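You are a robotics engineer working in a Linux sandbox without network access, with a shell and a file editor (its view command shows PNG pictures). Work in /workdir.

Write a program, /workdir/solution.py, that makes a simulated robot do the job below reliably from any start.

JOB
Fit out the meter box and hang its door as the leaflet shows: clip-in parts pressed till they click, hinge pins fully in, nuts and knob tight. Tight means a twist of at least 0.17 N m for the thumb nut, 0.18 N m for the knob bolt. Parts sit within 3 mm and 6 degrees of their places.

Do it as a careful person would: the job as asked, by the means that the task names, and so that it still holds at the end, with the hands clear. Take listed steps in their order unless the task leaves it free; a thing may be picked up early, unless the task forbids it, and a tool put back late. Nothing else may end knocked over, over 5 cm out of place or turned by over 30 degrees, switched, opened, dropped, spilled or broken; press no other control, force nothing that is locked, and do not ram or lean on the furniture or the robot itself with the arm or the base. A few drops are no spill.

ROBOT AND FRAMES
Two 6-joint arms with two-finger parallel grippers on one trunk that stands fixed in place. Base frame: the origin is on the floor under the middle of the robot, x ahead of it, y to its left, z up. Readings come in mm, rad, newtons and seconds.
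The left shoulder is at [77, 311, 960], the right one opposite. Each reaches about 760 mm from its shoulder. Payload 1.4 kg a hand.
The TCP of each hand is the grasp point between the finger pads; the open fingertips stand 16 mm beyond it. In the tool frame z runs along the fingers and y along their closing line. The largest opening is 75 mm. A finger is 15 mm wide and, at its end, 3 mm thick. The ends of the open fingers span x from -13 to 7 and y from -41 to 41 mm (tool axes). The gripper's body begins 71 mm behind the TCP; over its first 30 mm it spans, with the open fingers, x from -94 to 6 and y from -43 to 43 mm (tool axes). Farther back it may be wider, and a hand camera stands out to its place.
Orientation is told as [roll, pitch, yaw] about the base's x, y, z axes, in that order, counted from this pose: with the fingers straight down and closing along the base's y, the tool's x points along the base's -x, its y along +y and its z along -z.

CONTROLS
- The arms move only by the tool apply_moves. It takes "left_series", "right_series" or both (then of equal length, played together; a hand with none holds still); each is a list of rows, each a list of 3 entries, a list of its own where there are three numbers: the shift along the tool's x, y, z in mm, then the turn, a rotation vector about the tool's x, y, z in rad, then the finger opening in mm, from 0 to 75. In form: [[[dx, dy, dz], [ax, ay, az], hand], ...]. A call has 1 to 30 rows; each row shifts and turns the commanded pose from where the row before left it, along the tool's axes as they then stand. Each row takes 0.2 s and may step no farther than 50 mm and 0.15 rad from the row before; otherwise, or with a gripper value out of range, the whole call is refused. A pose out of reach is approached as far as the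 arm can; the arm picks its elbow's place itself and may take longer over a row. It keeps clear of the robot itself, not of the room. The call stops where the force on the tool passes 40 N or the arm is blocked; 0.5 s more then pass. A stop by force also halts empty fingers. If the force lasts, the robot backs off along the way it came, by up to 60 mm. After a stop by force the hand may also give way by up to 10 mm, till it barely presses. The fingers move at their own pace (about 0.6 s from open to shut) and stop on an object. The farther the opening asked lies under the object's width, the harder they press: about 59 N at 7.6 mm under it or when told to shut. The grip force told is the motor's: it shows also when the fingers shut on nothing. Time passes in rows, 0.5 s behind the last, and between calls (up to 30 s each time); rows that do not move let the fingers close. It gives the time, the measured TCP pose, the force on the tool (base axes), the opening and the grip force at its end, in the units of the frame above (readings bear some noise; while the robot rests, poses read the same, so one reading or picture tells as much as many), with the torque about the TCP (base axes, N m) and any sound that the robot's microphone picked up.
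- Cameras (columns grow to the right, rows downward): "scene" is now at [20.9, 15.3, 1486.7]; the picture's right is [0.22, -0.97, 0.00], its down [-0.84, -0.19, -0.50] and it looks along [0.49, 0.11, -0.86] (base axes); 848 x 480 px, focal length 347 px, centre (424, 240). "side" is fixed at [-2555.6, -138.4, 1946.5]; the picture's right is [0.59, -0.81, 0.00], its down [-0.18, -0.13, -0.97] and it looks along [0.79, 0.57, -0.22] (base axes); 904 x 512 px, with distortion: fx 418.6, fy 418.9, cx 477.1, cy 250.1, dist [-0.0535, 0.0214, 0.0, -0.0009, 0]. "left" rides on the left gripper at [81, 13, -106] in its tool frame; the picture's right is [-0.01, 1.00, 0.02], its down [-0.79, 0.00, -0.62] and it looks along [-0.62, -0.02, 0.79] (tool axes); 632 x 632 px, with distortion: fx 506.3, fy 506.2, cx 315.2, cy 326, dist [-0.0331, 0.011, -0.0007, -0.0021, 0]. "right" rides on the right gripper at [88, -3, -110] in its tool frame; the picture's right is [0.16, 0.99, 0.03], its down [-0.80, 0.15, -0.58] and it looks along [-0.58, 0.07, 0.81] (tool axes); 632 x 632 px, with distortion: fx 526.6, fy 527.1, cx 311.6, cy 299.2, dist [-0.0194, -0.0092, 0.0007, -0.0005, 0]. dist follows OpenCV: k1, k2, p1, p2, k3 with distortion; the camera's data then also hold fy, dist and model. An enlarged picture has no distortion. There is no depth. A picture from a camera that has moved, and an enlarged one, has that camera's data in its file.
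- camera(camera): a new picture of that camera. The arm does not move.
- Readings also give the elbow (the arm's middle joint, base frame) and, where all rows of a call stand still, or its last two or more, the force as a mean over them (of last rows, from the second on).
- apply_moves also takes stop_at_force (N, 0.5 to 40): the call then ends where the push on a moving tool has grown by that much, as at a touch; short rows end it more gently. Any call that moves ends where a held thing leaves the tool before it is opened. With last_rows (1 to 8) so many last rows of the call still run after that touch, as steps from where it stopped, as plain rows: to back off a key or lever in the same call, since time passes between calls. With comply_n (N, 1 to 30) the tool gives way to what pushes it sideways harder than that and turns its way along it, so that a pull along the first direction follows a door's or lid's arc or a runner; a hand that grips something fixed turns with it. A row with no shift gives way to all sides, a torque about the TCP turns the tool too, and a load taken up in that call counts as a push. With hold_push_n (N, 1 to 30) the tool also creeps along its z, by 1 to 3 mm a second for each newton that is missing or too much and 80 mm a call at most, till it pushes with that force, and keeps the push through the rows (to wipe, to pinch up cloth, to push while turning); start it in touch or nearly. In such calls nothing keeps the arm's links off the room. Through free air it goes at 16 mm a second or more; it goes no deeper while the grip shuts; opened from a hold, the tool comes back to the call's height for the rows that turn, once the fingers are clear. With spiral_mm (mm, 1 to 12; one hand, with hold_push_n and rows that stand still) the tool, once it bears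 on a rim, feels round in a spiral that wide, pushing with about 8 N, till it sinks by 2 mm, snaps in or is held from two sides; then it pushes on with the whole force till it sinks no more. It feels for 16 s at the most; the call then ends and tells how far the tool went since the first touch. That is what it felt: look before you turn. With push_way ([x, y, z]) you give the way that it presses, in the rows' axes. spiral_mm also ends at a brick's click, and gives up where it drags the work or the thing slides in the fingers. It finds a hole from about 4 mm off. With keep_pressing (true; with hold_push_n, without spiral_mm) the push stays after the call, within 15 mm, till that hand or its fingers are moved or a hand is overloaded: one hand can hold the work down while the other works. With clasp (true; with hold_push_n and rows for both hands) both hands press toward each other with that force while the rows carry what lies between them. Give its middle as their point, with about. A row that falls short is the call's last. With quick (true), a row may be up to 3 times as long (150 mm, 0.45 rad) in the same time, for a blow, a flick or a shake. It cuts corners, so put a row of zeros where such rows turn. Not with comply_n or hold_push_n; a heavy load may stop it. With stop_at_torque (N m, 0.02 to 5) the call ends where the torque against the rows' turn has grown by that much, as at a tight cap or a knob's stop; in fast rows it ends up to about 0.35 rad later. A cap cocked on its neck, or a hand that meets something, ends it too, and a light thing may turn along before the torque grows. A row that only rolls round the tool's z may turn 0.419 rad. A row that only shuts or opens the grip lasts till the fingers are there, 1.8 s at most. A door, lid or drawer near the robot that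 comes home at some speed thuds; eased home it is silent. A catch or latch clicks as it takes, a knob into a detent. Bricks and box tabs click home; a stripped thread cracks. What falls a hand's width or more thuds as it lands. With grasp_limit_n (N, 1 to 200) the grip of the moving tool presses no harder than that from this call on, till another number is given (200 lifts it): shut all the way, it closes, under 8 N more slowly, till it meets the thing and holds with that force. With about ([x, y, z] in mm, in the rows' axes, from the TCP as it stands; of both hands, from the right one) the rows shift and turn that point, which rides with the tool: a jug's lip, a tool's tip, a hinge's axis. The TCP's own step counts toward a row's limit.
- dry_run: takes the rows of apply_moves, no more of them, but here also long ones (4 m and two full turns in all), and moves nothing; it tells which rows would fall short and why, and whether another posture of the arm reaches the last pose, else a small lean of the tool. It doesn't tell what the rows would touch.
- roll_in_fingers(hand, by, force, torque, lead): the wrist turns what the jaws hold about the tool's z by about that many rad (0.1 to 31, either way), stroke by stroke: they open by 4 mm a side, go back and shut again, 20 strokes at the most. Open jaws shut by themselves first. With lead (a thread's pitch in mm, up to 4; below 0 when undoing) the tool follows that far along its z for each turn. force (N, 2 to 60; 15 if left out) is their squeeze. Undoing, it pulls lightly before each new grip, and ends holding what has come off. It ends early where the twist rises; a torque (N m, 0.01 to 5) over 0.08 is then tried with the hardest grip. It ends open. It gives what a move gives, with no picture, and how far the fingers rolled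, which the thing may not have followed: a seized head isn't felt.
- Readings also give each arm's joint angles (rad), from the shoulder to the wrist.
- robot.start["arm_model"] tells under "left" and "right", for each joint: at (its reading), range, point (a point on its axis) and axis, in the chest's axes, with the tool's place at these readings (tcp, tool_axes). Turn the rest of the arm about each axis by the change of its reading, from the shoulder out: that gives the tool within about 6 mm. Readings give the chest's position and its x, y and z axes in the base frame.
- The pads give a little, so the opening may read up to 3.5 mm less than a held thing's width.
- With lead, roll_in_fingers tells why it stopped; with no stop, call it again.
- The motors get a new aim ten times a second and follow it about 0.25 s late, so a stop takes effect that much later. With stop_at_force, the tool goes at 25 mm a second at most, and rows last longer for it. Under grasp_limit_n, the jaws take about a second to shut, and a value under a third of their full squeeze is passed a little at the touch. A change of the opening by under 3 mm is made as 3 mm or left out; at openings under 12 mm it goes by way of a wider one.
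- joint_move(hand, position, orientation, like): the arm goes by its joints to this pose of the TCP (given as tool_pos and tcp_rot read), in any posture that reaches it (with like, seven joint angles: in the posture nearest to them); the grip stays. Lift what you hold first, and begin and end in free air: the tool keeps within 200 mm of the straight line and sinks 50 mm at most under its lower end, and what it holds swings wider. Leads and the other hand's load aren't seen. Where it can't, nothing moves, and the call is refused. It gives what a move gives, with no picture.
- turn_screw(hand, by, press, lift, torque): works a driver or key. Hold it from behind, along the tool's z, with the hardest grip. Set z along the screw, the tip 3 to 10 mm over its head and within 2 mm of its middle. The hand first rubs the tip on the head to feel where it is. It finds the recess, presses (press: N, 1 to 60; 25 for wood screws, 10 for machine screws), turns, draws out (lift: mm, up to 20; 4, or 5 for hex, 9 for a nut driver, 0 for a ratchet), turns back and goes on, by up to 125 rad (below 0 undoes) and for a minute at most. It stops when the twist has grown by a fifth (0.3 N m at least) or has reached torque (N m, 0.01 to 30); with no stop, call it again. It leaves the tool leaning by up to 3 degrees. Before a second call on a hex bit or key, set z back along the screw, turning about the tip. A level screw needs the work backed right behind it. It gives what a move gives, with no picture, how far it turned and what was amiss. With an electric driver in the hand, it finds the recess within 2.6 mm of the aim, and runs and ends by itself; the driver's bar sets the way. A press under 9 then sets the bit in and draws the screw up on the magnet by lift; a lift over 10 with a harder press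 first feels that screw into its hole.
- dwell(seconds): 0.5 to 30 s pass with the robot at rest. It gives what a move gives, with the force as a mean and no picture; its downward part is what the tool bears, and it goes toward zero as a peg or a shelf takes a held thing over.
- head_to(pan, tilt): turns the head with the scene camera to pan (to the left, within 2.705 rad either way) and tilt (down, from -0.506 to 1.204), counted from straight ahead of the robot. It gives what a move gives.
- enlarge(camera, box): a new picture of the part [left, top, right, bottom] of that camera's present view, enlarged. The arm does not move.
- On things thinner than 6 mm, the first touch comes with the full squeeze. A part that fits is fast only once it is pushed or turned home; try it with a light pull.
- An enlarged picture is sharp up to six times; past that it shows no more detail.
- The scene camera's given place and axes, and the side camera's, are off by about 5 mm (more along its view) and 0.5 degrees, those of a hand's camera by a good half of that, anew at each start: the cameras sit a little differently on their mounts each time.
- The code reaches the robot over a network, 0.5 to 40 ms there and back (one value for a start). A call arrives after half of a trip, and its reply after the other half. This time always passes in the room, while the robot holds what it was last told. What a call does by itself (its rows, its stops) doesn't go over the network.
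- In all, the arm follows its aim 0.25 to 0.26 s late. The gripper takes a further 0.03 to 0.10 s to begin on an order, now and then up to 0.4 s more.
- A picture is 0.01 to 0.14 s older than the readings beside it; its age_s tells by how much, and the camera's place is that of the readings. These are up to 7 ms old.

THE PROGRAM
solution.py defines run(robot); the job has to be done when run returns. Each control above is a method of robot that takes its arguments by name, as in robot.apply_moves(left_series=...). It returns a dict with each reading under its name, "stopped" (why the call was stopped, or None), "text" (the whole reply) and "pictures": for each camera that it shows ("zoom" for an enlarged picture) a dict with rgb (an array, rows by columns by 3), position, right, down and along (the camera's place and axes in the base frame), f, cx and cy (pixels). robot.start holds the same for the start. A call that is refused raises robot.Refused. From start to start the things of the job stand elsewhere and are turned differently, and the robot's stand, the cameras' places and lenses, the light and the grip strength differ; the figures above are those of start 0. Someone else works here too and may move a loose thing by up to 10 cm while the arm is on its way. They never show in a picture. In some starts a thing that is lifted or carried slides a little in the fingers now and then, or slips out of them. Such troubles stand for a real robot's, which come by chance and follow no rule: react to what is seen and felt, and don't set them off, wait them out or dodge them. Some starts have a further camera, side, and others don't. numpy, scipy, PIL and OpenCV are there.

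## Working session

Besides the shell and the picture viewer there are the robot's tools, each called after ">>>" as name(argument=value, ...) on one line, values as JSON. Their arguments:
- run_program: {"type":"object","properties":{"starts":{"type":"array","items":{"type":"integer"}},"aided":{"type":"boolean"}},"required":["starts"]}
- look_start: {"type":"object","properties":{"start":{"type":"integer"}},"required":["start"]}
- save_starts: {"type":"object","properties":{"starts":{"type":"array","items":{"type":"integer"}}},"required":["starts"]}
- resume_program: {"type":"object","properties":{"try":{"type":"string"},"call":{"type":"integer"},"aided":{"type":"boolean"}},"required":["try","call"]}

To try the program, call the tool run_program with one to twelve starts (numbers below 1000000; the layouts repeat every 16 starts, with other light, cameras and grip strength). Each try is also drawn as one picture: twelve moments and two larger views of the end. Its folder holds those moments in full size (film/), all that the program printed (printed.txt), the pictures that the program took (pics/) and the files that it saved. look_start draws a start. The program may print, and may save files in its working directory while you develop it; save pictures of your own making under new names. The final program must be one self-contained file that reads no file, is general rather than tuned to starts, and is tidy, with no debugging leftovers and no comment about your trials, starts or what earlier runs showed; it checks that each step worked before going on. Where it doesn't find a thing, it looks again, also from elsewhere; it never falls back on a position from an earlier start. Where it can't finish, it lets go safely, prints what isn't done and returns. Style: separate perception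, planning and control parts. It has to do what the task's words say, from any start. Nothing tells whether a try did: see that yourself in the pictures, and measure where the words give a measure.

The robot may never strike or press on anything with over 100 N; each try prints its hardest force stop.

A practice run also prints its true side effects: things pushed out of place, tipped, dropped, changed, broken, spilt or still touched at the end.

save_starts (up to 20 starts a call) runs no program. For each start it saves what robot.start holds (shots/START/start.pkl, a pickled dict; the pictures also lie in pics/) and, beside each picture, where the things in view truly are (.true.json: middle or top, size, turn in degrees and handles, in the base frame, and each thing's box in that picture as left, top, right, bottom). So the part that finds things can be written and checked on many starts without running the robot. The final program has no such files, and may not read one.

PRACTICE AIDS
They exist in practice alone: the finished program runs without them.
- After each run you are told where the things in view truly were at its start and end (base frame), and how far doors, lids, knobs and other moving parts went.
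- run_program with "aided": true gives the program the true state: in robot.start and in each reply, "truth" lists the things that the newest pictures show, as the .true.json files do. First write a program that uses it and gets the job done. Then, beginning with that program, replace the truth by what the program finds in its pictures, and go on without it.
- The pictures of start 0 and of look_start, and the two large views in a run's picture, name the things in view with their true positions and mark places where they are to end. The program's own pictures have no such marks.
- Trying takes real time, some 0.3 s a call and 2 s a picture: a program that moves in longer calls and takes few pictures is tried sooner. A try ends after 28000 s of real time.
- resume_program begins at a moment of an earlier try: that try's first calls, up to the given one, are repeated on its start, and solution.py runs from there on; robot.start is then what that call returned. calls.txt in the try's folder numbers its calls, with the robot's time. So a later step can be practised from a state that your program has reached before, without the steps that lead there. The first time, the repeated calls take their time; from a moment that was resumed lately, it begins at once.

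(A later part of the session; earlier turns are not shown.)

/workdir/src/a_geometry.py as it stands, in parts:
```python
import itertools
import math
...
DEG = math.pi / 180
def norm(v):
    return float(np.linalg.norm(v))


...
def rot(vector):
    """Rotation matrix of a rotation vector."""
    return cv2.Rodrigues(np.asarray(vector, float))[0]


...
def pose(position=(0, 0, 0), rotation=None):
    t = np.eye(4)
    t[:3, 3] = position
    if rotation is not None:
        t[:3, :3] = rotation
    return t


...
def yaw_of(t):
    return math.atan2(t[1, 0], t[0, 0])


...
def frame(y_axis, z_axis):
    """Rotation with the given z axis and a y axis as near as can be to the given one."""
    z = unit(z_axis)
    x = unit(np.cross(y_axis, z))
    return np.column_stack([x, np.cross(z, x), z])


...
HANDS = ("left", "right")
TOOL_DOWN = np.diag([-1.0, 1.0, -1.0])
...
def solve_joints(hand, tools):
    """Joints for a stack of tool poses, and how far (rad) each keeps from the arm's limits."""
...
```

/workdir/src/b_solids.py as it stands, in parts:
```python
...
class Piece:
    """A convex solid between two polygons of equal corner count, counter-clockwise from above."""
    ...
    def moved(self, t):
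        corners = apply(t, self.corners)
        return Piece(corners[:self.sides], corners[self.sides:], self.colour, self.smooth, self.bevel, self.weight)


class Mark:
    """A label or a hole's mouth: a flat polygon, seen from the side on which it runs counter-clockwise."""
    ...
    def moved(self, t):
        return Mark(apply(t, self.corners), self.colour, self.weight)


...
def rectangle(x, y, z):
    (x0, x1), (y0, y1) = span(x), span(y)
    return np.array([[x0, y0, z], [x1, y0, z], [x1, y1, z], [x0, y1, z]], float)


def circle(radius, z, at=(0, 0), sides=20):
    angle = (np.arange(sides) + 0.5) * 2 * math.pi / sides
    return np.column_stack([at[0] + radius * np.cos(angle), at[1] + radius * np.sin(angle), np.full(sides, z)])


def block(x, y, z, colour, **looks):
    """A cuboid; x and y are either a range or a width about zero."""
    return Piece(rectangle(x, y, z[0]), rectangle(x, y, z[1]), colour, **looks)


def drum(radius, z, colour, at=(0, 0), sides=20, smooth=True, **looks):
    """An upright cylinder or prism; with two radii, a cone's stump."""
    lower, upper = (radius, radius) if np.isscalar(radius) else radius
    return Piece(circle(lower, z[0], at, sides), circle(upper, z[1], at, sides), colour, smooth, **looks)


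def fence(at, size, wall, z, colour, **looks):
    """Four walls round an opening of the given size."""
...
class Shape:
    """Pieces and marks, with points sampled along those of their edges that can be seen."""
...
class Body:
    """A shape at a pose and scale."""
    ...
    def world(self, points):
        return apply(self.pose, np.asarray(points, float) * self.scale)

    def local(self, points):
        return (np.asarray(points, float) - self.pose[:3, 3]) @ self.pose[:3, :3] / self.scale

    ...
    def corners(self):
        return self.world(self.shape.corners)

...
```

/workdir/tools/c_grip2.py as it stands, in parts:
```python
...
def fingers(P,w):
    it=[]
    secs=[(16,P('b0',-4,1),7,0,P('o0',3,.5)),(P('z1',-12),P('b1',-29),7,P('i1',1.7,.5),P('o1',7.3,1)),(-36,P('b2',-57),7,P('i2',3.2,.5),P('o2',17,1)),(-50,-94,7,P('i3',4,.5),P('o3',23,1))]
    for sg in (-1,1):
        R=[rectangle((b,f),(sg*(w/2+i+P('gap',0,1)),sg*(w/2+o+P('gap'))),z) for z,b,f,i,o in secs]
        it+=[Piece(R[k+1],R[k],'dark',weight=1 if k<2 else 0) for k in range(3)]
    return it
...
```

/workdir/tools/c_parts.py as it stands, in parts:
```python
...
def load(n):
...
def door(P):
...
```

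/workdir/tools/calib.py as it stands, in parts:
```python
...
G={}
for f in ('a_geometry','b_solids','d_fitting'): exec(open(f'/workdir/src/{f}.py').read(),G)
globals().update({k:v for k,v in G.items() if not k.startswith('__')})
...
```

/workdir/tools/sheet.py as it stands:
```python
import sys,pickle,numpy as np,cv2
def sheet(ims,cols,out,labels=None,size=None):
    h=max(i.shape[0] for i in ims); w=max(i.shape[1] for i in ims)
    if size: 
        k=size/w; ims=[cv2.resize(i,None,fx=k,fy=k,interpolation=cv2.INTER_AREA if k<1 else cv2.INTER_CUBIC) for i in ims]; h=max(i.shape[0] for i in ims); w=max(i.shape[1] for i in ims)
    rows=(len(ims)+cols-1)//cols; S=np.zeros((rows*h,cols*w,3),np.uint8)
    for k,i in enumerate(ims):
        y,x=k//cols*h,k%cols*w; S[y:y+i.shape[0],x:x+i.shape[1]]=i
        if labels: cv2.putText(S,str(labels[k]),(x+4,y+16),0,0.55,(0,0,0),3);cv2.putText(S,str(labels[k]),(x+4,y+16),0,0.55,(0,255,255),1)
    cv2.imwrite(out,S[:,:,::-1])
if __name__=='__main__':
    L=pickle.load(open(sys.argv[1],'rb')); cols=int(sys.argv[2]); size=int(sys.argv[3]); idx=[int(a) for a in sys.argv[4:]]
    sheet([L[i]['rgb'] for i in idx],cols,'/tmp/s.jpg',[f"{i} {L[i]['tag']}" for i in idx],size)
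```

View /tmp/s.jpg

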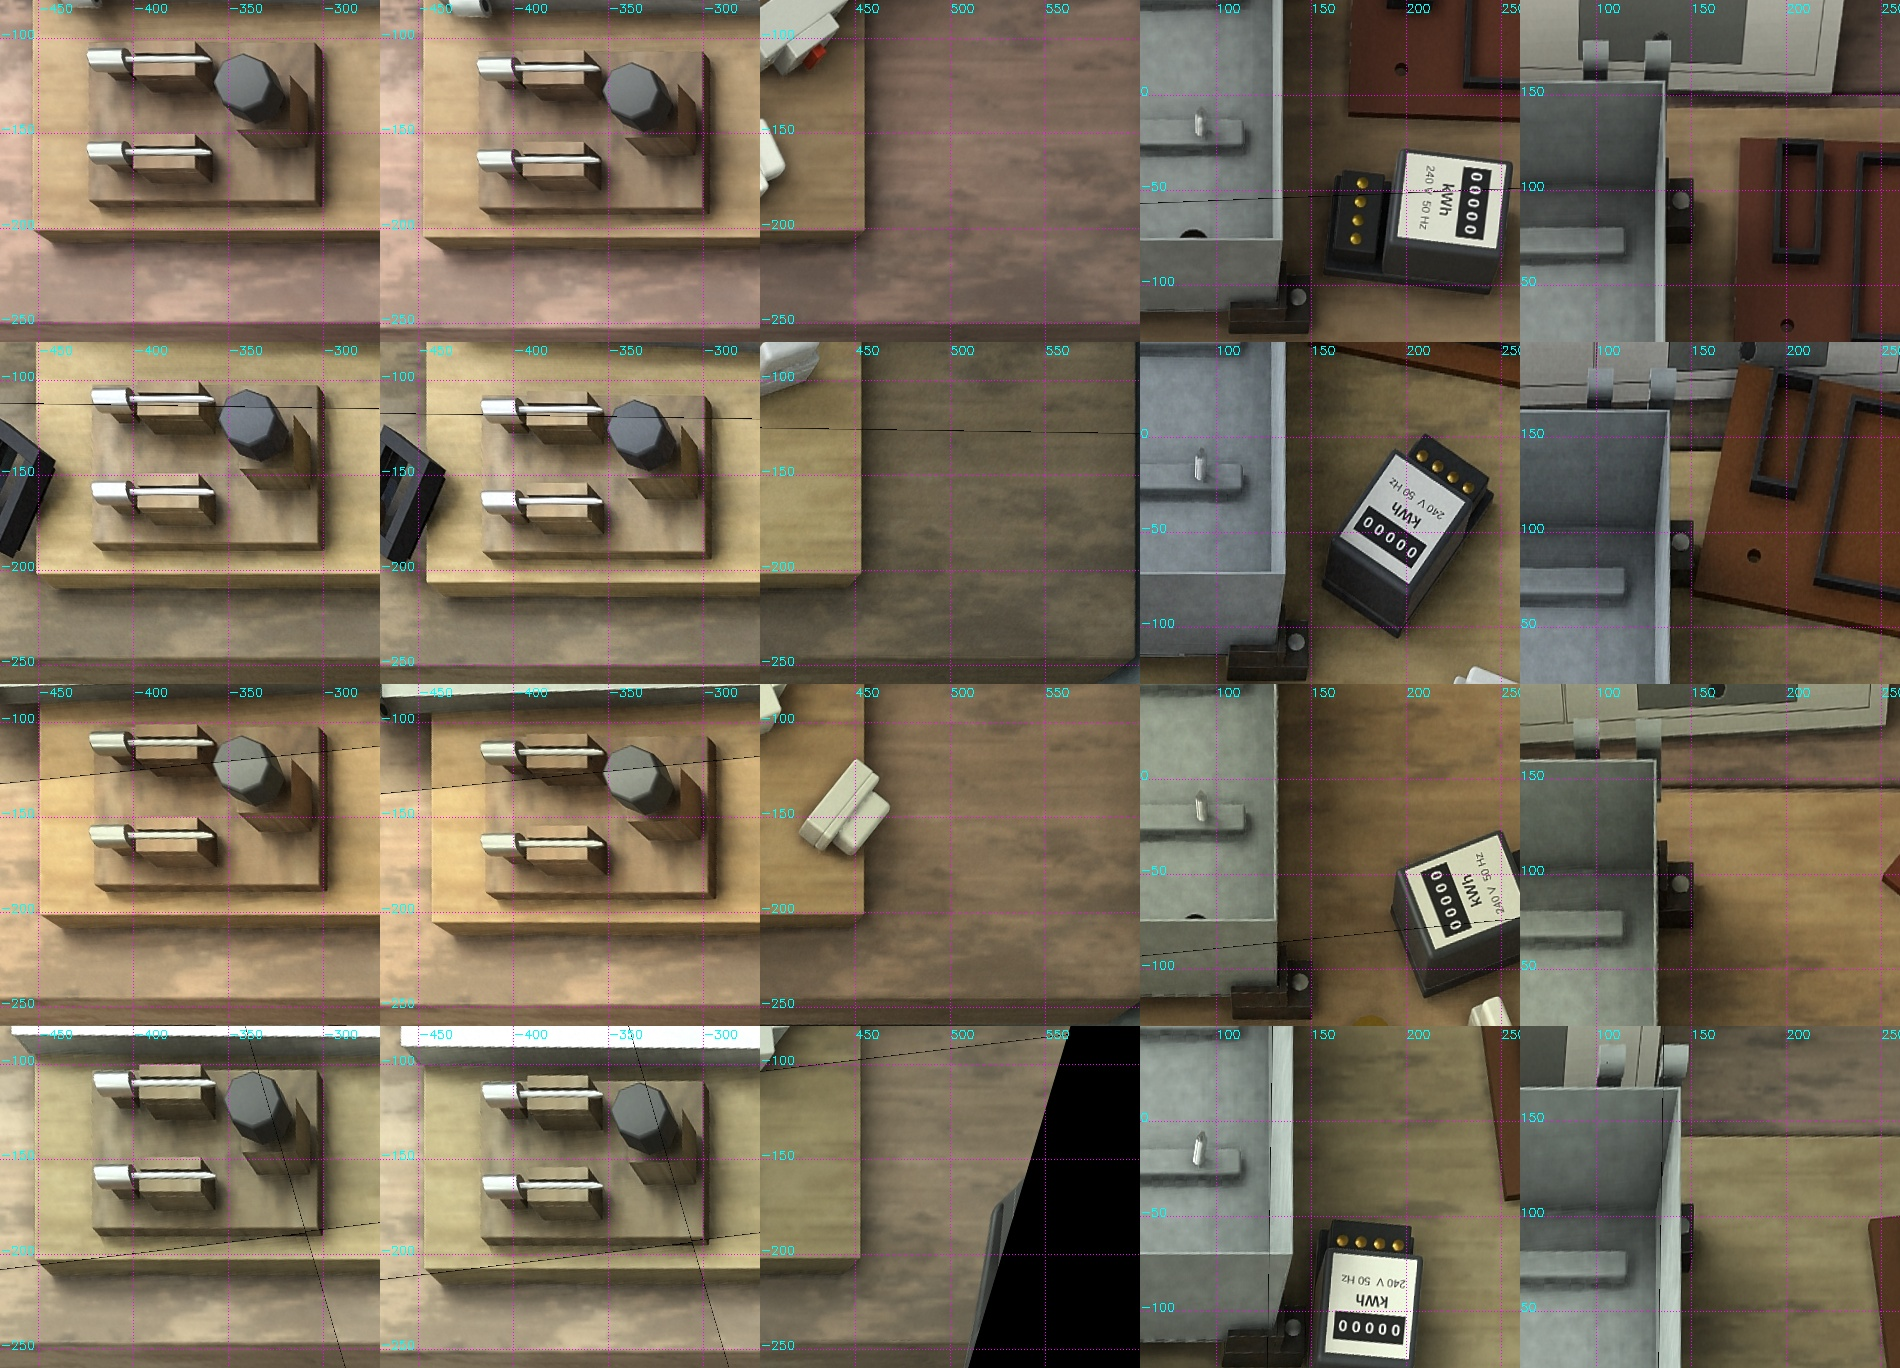

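```bash
cd /workdir && export OMP_NUM_THREADS=1 && cat > src/c_models.py <<'EOF'

# ======================================================================================
# The kit's parts at full size (a kit is some percent larger or smaller as a whole).
# Each part's frame has the box's axes once it is fitted: x right, y back, z up.
# ======================================================================================

ALONG_X = pose(rotation=rot(Y * math.pi / 2))
BOARD_THICKNESS, FLOOR, RAIL_TOP, RIM = 14.6, 2.3, 7.8, 59.9
BOARD_X, BOARD_Y, BENCH_FRONT = (-452.0, 452.0), (-201.0, 143.0), -237.0
STUDS = ((-92.0, -10.0), (92.0, -10.0))
CABLE_HOLES, EARTH_HOLE = ((-88.0, -67.0), (88.0, -67.0)), (-42.0, -67.0)
KNOB_HOLE, HINGE_Y, HINGE_Z, HINGE_END = (0.0, -83.0), 112.0, 62.0, 134.0
RACK = (-374.0, -148.0)
FUSE_BASES = ((30.8, 25.5), (62.8, 25.5), (94.8, 25.5))
SWITCH_FRAME, METER_FRAME, LINK_FRAME = (-89.1, 26.5), (-29.05, 2.4), (36.75, -37.55)
CUT_OUT, DOOR_TOP = (-29.0, 45.9), 13.55


def box_items():
    items = fence((0, 0), (260.8, 200.8), 1.6, (FLOOR, RIM), "steel") + [block(264, 204, (0, FLOOR), "steel")]
    items += [block(228.3, (y - 6.6, y + 6.6), (FLOOR, RAIL_TOP), "steel", weight=0.5) for y in (-10.1, 67.5)]
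    items += [drum(2.9, (RAIL_TOP, 22.0), "steel", at, 12) for at in STUDS]
    items += [Mark(circle(8.3, FLOOR, at), "hole") for at in CABLE_HOLES]
    items += [Mark(circle(5.8, FLOOR, EARTH_HOLE), "hole"), Mark(circle(3.1, RIM + 0.2, KNOB_HOLE, 12), "hole"),
              block(22.2, (-100.4, -73.0), (53.0, RIM + 0.2), "steel")]
    for side, ends in itertools.product((-1, 1), ((92.0, 104.0), (122.0, HINGE_END))):
        items.append(drum(5.25, sorted(side * np.array(ends)), "steel", (-HINGE_Z, HINGE_Y), 16).moved(ALONG_X))
    return items


def board_items():
    items = [block(BOARD_X, BOARD_Y, (-BOARD_THICKNESS, 0), "wood")]
    for side in (-1, 1):
        for x, y in (((105, 149), (-113, -102)), ((132, 149), (-102, -86)), ((132, 149), (72, 100))):
            items.append(block(side * np.array(x), y, (0, 20), "iron", weight=0))
    return items


def rack_items():
    items = [block((-43, 77), 83.6, (0, 7.8), "wood"), block((45, 73), 28, (7.8, 26), "wood")]
    for y in (-24, 24):
        items += [block((-9, 23), (y - 9, y + 9), (7.8, 20), "wood"),
                  block((-9, 23), (y - 9, y - 2.6), (20, 24), "wood"),
                  block((-9, 23), (y + 2.6, y + 9), (20, 24), "wood")]
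    return [item.moved(pose((*RACK, 0))) for item in items]


def fuse_board_items():
    items = [block(240, 123, (0, 4.1), "brown", bevel=0.5)]
    items += [Mark(circle(3.55, 4.1, (x, -37.5), 12), "hole") for x, _ in STUDS]
    for at, size in ((SWITCH_FRAME, (18.7, 54.9)), (METER_FRAME, (52.7, 92.7)), (LINK_FRAME, (44.7, 16.8))):
        items += fence(at, size, 3.0, (4.1, 9.1), "black")
    for at in FUSE_BASES:
        items += fence(at, (14.55, 42.5), 4.85, (4.1, 19.0), "white")
    return items


def door_items():
    x, y = CUT_OUT
    items = [block(271.3, 211.3, (0, DOOR_TOP), "steel"), block(68, (-17, -7), (33, 41.5), "steel", bevel=1.5),
             Mark(rectangle((x - 23.75, x + 23.75), (y - 18.75, y + 18.75), DOOR_TOP), "hole"),
             Mark(rectangle((31.7, 88.6), (27.3, 64.4), DOOR_TOP), "yellow"),
             Mark(circle(4.25, DOOR_TOP, KNOB_HOLE, 12), "hole")]
    for side in (-1, 1):
        strap = sorted((side * 105.2, side * 120.7))
        items += [block((side * 26, side * 34), (-17, -7), (DOOR_TOP, 33), "steel", bevel=1.0),
                  block(strap, (85.3, 107.5), (DOOR_TOP, DOOR_TOP + 1.6), "steel"),
                  drum(5.25, strap, "steel", (-13.0, HINGE_Y), 16).moved(ALONG_X)]
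    return items


def meter_items():
    return [block(51.8, 92, (0, 7.9), "black", bevel=0.8), block(51.5, (-14.9, 46), (7.9, 34.3), "black", bevel=2.0),
            block(42.9, (-42.9, -20), (7.9, 18.2), "black", bevel=0.7),
            Mark(rectangle(44.5, (-14.3, 42.0), 34.3), "white"), Mark(rectangle(37.2, (19.8, 34.65), 34.3), "ink"),
            *(Mark(circle(3.0, 18.2, (x, -31.3), 12), "brass") for x in (-15, -5, 5, 15))]


def grommet_items(radius, spigot, crown, recess, colour):
    return [drum(spigot, (0, 5.5), colour), drum(radius, (5.5, 14.15), colour),
            drum((radius, crown), (14.15, 17.0), colour, weight=0.3), Mark(circle(recess, 17.0), colour)]


def window_items():
    return [*fence((0, 0), (40, 30), 3.4, (0, 4.5), "black"), *fence((0, 0), (40, 30), 8.0, (4.5, 12.5), "black")]


def knob_items():
    head = drum(15.0, (20.5, 32.0), "black", sides=8, smooth=False, bevel=0.5)
    return [head.moved(pose(rotation=rot(Z * math.pi / 8))), drum(8.0, (14.0, 20.5), "black"),
            drum(2.8, (0, 14.0), "steel", sides=12)]


BOX, BOARD, RACK_SHAPE = Shape(box_items(), 3.0), Shape(board_items(), 8.0), Shape(rack_items())
SHAPES = {
    "cable grommet": Shape(grommet_items(13.0, 8.0, 12.0, 6.5, "black"), 1.5),
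    "earth grommet": Shape(grommet_items(10.5, 5.5, 8.2, 4.1, "green"), 1.5),
    "fuse board": Shape(fuse_board_items(), 3.0),
    "thumb nut": Shape([drum(7.0, (0, 5.5), "brass"), drum(11.5, (5.5, 16.0), "brass", sides=12),
                        Mark(circle(3.3, 16.0), "hole"), Mark(circle(3.3, 0.0)[::-1], "hole")], 1.5),
    "fuse carrier": Shape([block(14, 42, (0, 11.3), "white", bevel=0.6), block(14, 42, (11.3, 16.9), "ivory", bevel=1.5),
                           block(11, 30, (16.9, 31), "white", bevel=2.6)], 1.5),
    "neutral link": Shape([block(44, 15.8, (0, 8.2), "black", bevel=1.0), block(39.8, 11.2, (8.2, 19.1), "brass", bevel=0.5),
                           *(Mark(circle(3.25, 19.1, (x, 0), 12), "steel") for x in (-13, 0, 13))], 1.5),
    "main switch": Shape([block(17.9, 54, (0, 23.9), "white", bevel=0.7), block(17.9, 28, (23.9, 33.1), "white", bevel=0.7),
                          block(12, 5.8, (33.1, 39), "red", bevel=1.0)], 1.5),
    "electric meter": Shape(meter_items()),
    "terminal cover": Shape([block(48.6, 28.6, (0, 15.9), "yellow", bevel=0.6)], 1.5),
    "case door": Shape(door_items(), 3.0),
    "hinge pin": Shape([drum((0.4, 2.0), (0, 4.5), "steel", sides=12), drum(2.0, (4.5, 43.5), "steel", sides=12),
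                        drum(5.5, (43.5, 61.0), "steel")], 1.5),
    "knob bolt": Shape(knob_items(), 1.5),
    "sight window": Shape(window_items(), 1.5),
}


# ======================================================================================
# The gripper, in the tool's frame.
# ======================================================================================

FINGER_FRONT = 6.0
FINGER_SECTIONS = (  # z, x of the back edge, then the inner and outer face's distance from the opening
    (15.0, -6.2, -0.2, 2.55), (-11.5, -29.8, 0.7, 7.3), (-37.0, -54.3, 2.75, 17.9),
    (-51.0, -94.0, 4.0, 23.0), (-65.0, -94.0, 4.0, 24.0))


def finger_rings(opening, side):
    return [rectangle((back, FINGER_FRONT), (side * (opening / 2 + inner), side * (opening / 2 + outer)), z)
            for z, back, inner, outer in FINGER_SECTIONS]


@functools.lru_cache(maxsize=64)
def gripper_shape(opening):
    """What the gripper hides from a camera, and the outline of its fingers."""
    items = [block((-88, 7), 120, (-85, -64), "dark", weight=0), drum(29, (-200, -85), "dark", (-44, 0), 8, weight=0)]
    for side in (-1, 1):
        rings = finger_rings(opening, side)
        items += [Piece(rings[k + 1], rings[k], "dark", weight=float(k < 2)) for k in range(4)]
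    shape = Shape(items, 1.5)
    shape.smooth[:] = True
    return shape


@functools.lru_cache(maxsize=256)
def gripper_balls(opening, camera):
    """Balls (x, y, z, radius) that cover the gripper and its camera, for checking clearances."""
    balls = []
    for side in (-1, 1):
        rings = finger_rings(opening, side)
        for k, (step, radius) in enumerate(((3.5, 0.0), (6.5, 1.0), (12.0, 3.0), (16.0, 4.0))):
            for share in np.arange(0, 1, step / (rings[k][0, 2] - rings[k + 1][0, 2])):
                ring = rings[k] + share * (rings[k + 1] - rings[k])
                for a, b in zip(ring, np.roll(ring, -1, 0)):
                    count = math.ceil(norm(b - a) / (2 * step))
                    balls += [(*(a + (b - a) * i / count), radius) for i in range(count)]
    balls += [(x, y, -75, 13) for x in (-80, -60, -40, -20, -2) for y in (-33, -11, 11, 33)]
    balls += [(-44, 0, z, 33) for z in (-100, -125, -150, -175)] + [(-78, 0, -95, 22), (*camera, 17)]
    balls += [(*(np.array([-15, 0, camera[2]]) * (1 - t) + np.array(camera) * t), 8) for t in np.arange(0.1, 1, 0.1)]
    return np.array(balls, float)
EOF
sed -i 's/^import itertools/import functools\nimport itertools/' src/a_geometry.py
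sed -i "s/for f in ('a_geometry','b_solids','d_fitting'): exec(open(f'\/workdir\/src\/{f}.py').read(),G)/import glob\nfor f in sorted(glob.glob('\/workdir\/src\/*.py')): exec(compile(open(f).read(),f,'exec'),G)/" tools/calib.py
cat > tools/a_reach.py <<'EOF'
from calib import *
J=pickle.load(open('/workdir/data/jigs.pkl','rb'))
def clear(T,w,obs):
    B=gripper_balls(w,(90,0,-118)); P=np.einsum('nij,kj->nki',T[:,:3,:3],B[:,:3])+T[:,None,:3,3]; d=np.full(P.shape[:2],99.)
    for o in obs:
        Q=o.local(P)
        for pc in o.shape.pieces:
            m=((Q>pc.corners.min(0)-35)&(Q<pc.corners.max(0)+35)).all(-1)
            d[m]=np.minimum(d[m],(Q[m]@pc.planes[:,:3].T+pc.planes[:,3]).max(-1)*o.scale)
    return (d-B[:,3]-np.linalg.norm(B[:,:3]-[0,0,10],axis=1)*0.02).min(1)
pull=float(sys.argv[1])
for n in range(16):
    T,s=J[n]; tr=pickle.load(open(f'/workdir/data/scene{n}.pkl','rb'))[0]['truth']; R=rot(Z*yaw_of(T))
    T=pose(np.mean([t['centre'] for t in tr if t['name']=='hinge pin'],0)-R@[*RACK,22]*s-R[:,1]*pull,R); box=Body(BOX,T,s); fb=Body(SHAPES['fuse board'],T@pose(np.array([0,27.5,7.8])*s),s); door=Body(SHAPES['case door'],T@pose([0,0,49*s]),s)
    base=[box,Body(BOARD,T,s)]; ALL=np.arange(0,360,15)
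    tg=[('gL',box.world([-88,-67,9]),ALL,30,base),('gE',box.world([-42,-67,9]),ALL,26,base),('gR',box.world([88,-67,9]),ALL,30,base),('nL',box.world([-92,-10,23]),ALL,28,base+[fb]),('nR',box.world([92,-10,23]),ALL,28,base+[fb])]
    tg+=[('f',fb.world([x,25.5,33]),[0,180],18,base+[fb]) for x in (30.8,94.8)]+[('lk',fb.world([*LINK_FRAME,19]),[0,90,180,270],(46,18),base+[fb]),('sw',fb.world([*SWITCH_FRAME,32]),[0,90,180,270],(24,34),base+[fb]),('me',fb.world([-29,8,32]),[0,180],58,base+[fb]),('co',fb.world([-29,-29,23]),[0,180],54,base+[fb]),
      ('kn',door.world([0,-83,26]),ALL,36,base+[door]),('wi',door.world([*CUT_OUT,22]),[0,90,180,270],60,base+[door]),('pL',box.world([-146,112,62]),[90,270],16,base+[door]),('pR',box.world([146,112,62]),[90,270],16,base+[door])]
    o=f'{n:2d} {T[0,3]:.0f} {T[1,3]:4.0f}'
    for name,p,az,w,obs in tg:
        C=[];Tl=[];W=[]
        for a in az:
            for t in np.arange(-80,81,2.5):
                Rm=R@rot(Z*(a+90)*DEG)@rot(-t*DEG*Y)@TOOL_DOWN; C.append(pose(p-Rm@[0,0,9],Rm)); Tl.append(t); W.append(w if np.isscalar(w) else w[(a//90)%2])
        C=np.array(C);Tl=np.array(Tl);W=np.array(W); best=(-99,0,'-')
        for h in HANDS:
            ok=solve_joints(h,C)[1]>0.1
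            for w in set(W):
                i=np.flatnonzero(ok&(W==w)); i=i[np.argsort(np.abs(Tl[i]))[:40]]
                if len(i):
                    c=np.minimum(clear(C[i],float(w),obs),0)-np.abs(Tl[i])*.001; k=c.argmax(); best=max(best,(c[k],Tl[i][k],h[0]))
        o+=f' {name}:'+(f'{best[2]}{best[1]:3.0f}' if best[0]>-2.5 else f'X{best[0]:3.0f}')
    print(o)
EOF
cd tools; time python a_reach.py 0; python a_reach.py 45
```

```text
 0 574   82 gL:l  0 gE:l  0 gR:l 20 nL:l  0 nR:r 25 f:l 35 f:r 40 lk:l-12 sw:l 25 me:l 25 co:l 15 kn:l  0 wi:l 28 pL:X-99 pR:X-99
 1 622  -79 gL:r 38 gE:r 20 gR:r -5 nL:r 38 nR:r-10 f:r 38 f:r 32 lk:r 25 sw:X-11 me:r 42 co:r 35 kn:r -2 wi:r 50 pL:X-99 pR:X-99
 2 566  113 gL:l  0 gE:l  0 gR:l  8 nL:l  0 nR:l 20 f:l 30 f:l 38 lk:l -2 sw:l 20 me:l 20 co:l 12 kn:l  0 wi:l 72 pL:X-99 pR:X-99
 3 665  133 gL:l 22 gE:l 22 gR:r 48 nL:l 30 nR:l 38 f:X-11 f:X-11 lk:l 35 sw:X -6 me:l 42 co:l 32 kn:l-12 wi:l 50 pL:X-99 pR:X-99
 4 641  -20 gL:l 20 gE:r 42 gR:r 15 nL:l 32 nR:r 30 f:X-15 f:X-13 lk:r 35 sw:X-14 me:X -3 co:l 42 kn:r-20 wi:X-13 pL:X-99 pR:X-99
 5 623  121 gL:l  2 gE:l  2 gR:l 22 nL:l 18 nR:l 32 f:X -6 f:X-16 lk:l 30 sw:l 32 me:l 32 co:l 25 kn:l  0 wi:l 35 pL:X-99 pR:X-99
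 6 665   56 gL:l 22 gE:l 25 gR:l 50 nL:l 35 nR:l 48 f:X-10 f:X-11 lk:l 45 sw:X-10 me:l 48 co:l 40 kn:l 25 wi:X -5 pL:X-99 pR:X-99
 7 598   -6 gL:r 48 gE:r 25 gR:r  8 nL:l 22 nR:r 20 f:r 40 f:r 32 lk:r 28 sw:l 38 me:l 38 co:l 30 kn:r-10 wi:r 50 pL:X-99 pR:X-99
 8 599  135 gL:l  0 gE:l  0 gR:l 12 nL:l  0 nR:l 25 f:l 35 f:l 40 lk:l 20 sw:l 28 me:l 25 co:l 18 kn:l  0 wi:l 30 pL:X-99 pR:X-99
 9 567  149 gL:l  0 gE:l  0 gR:l  0 nL:l  0 nR:l -5 f:l 25 f:l 32 lk:l  0 sw:l 20 me:l 18 co:l 10 kn:l  0 wi:l 20 pL:X-99 pR:X-99
10 673   91 gL:l 22 gE:r 65 gR:r 50 nL:l 32 nR:l 48 f:X-10 f:X-13 lk:l 45 sw:X -9 me:l 48 co:l 38 kn:l 25 wi:l 50 pL:X-99 pR:X-99
11 586  180 gL:l  0 gE:l  0 gR:l  8 nL:l  0 nR:l-12 f:l 30 f:l 35 lk:l -2 sw:l 20 me:l 20 co:l 12 kn:l  0 wi:l 25 pL:X-99 pR:X-99
12 609  191 gL:l  0 gE:l  0 gR:r 50 nL:l  0 nR:l 22 f:l 32 f:l 38 lk:l 20 sw:l 28 me:l 25 co:l 18 kn:l  0 wi:l 28 pL:X-99 pR:X-99
13 652  154 gL:l 12 gE:l 18 gR:l 22 nL:l 25 nR:l 32 f:X-12 f:X-13 lk:l 30 sw:l 40 me:l 38 co:l 28 kn:l -5 wi:l 40 pL:X-99 pR:X-99
14 671  -24 gL:r 55 gE:l 38 gR:r 22 nL:l 45 nR:r 35 f:X-16 f:X-16 lk:r 40 sw:X-15 me:X -9 co:l 50 kn:r 30 wi:X-14 pL:X-99 pR:X-99
15 611   74 gL:l  5 gE:l  5 gR:r 20 nL:l 18 nR:r 32 f:X-13 f:X-16 lk:l 30 sw:l 35 me:l 35 co:l 25 kn:l  0 wi:l 38 pL:X-99 pR:X-99
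 0 529   81 gL:l  0 gE:l  0 gR:l  0 nL:l  0 nR:r -8 f:l 25 f:r 30 lk:l 10 sw:l -2 me:l 15 co:l  5 kn:l  0 wi:l-10 pL:X-99 pR:X-99
 1 577  -74 gL:r 22 gE:l 22 gR:r  0 nL:l 28 nR:r  0 f:r 28 f:r 22 lk:r -8 sw:X -6 me:r 32 co:r 25 kn:r  0 wi:r 38 pL:X-99 pR:X-99
 2 521  110 gL:l  0 gE:l  0 gR:l  0 nL:l  0 nR:l  0 f:l 20 f:l 28 lk:l  2 sw:l  0 me:l 10 co:l  0 kn:l  0 wi:l  0 pL:X-99 pR:X-21
 3 620  135 gL:l  5 gE:l  5 gR:l 22 nL:l-10 nR:l 28 f:l 38 f:X -5 lk:l 25 sw:l 32 me:l 30 co:l 22 kn:l  0 wi:l 35 pL:X-99 pR:X-99
 4 596  -19 gL:l 10 gE:r 22 gR:l 45 nL:l 22 nR:r 18 f:r 40 f:r 32 lk:r 25 sw:l 38 me:r 48 co:l 32 kn:r -5 wi:r 50 pL:X-99 pR:X-99
 5 578  117 gL:l  0 gE:l  0 gR:l 12 nL:l  0 nR:l 25 f:l 32 f:X -6 lk:l-10 sw:l 22 me:l 22 co:l 15 kn:l  0 wi:l 72 pL:X-99 pR:X-99
 6 620   56 gL:l 10 gE:l 18 gR:r 22 nL:l 22 nR:r 38 f:X -9 f:X -9 lk:l 35 sw:l 35 me:l 38 co:l 30 kn:l -5 wi:l 40 pL:X-99 pR:X-99
 7 553   -3 gL:l  0 gE:l  0 gR:r  0 nL:l  0 nR:r  0 f:r 30 f:r 22 lk:r 18 sw:l 28 me:l 28 co:l 20 kn:r  0 wi:l 70 pL:X-99 pR:X-99
 8 554  136 gL:l  0 gE:l  0 gR:l  0 nL:l  0 nR:l  0 f:l 25 f:l 30 lk:l  0 sw:l 18 me:l 15 co:l  8 kn:l  0 wi:l 20 pL:X-99 pR:X-99
 9 522  148 gL:l  0 gE:l  0 gR:l  0 nL:l  0 nR:l  0 f:l 15 f:l 22 lk:l  0 sw:l  0 me:l  8 co:l  0 kn:l  0 wi:l  0 pL:X-99 pR:X-22
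10 628   87 gL:l -2 gE:l 12 gR:l 38 nL:l 20 nR:l 38 f:X -8 f:X-10 lk:l 32 sw:l 35 me:l 35 co:l 28 kn:l -8 wi:l 40 pL:X-99 pR:X-99
11 542  174 gL:l  0 gE:l  0 gR:l  0 nL:l  0 nR:l  0 f:l 20 f:l 25 lk:l  0 sw:l  0 me:l 10 co:l  2 kn:l  0 wi:l  0 pL:X-99 pR:X-26
12 564  187 gL:l  0 gE:l  0 gR:l  0 nL:l  0 nR:l  0 f:l 22 f:l 28 lk:l  0 sw:l 18 me:l 15 co:l  8 kn:l  0 wi:l 18 pL:X-99 pR:X-99
13 607  155 gL:l  0 gE:l  0 gR:l 12 nL:l  0 nR:l 25 f:l 35 f:l 40 lk:l 20 sw:l 30 me:l 28 co:l 18 kn:l  0 wi:l 30 pL:X-99 pR:X-99
14 626  -22 gL:l 18 gE:X -3 gR:r 12 nL:l 30 nR:r 25 f:X-16 f:r 40 lk:r 30 sw:X-14 me:l 48 co:l 40 kn:r-12 wi:X -6 pL:X-99 pR:X-99
15 566   75 gL:l  0 gE:l  0 gR:r 10 nL:l  0 nR:r 20 f:l 32 f:r 38 lk:l-10 sw:l 25 me:l 25 co:l 15 kn:l  0 wi:l 28 pL:X-99 pR:X-99
real	0m7.733s
user	0m7.550s
sys	0m0.123s
```

```bash
cd /workdir && ls && ls src exp tools runs && wc -l src/*.py exp/*.py tools/*.py
```

```text
data
exp
pics
runs
shots
solution.py
src
start0
tools
exp:
dev.py
e1.py
e2.py
e3.py

runs:
001_start0
003_start0
004_start3
004_start5
005_start0
005_start1
005_start10
005_start11
005_start12
005_start13
005_start2
005_start4
005_start6
005_start7
005_start8
005_start9
006_start14
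006_start15
008_start0
008_start5
009_start0

src:
a_geometry.py
b_solids.py
c_models.py
d_fitting.py

tools:
a_boxes.py
a_cal.py
a_err.py
a_err2.py
a_reach.py
c_box.py
c_grip.py
c_grip2.py
c_jig.py
c_parts.py
c_rest.py
calib.py
sheet.py
  172 src/a_geometry.py
  214 src/b_solids.py
  159 src/c_models.py
  195 src/d_fitting.py
   38 exp/dev.py
   17 exp/e1.py
   46 exp/e2.py
   48 exp/e3.py
   21 tools/a_boxes.py
   24 tools/a_cal.py
   27 tools/a_err.py
   31 tools/a_err2.py
   33 tools/a_reach.py
   36 tools/c_box.py
   23 tools/c_grip.py
   44 tools/c_grip2.py
   51 tools/c_jig.py
   87 tools/c_parts.py
   29 tools/c_rest.py
   67 tools/calib.py
   13 tools/sheet.py
 1375 total
```

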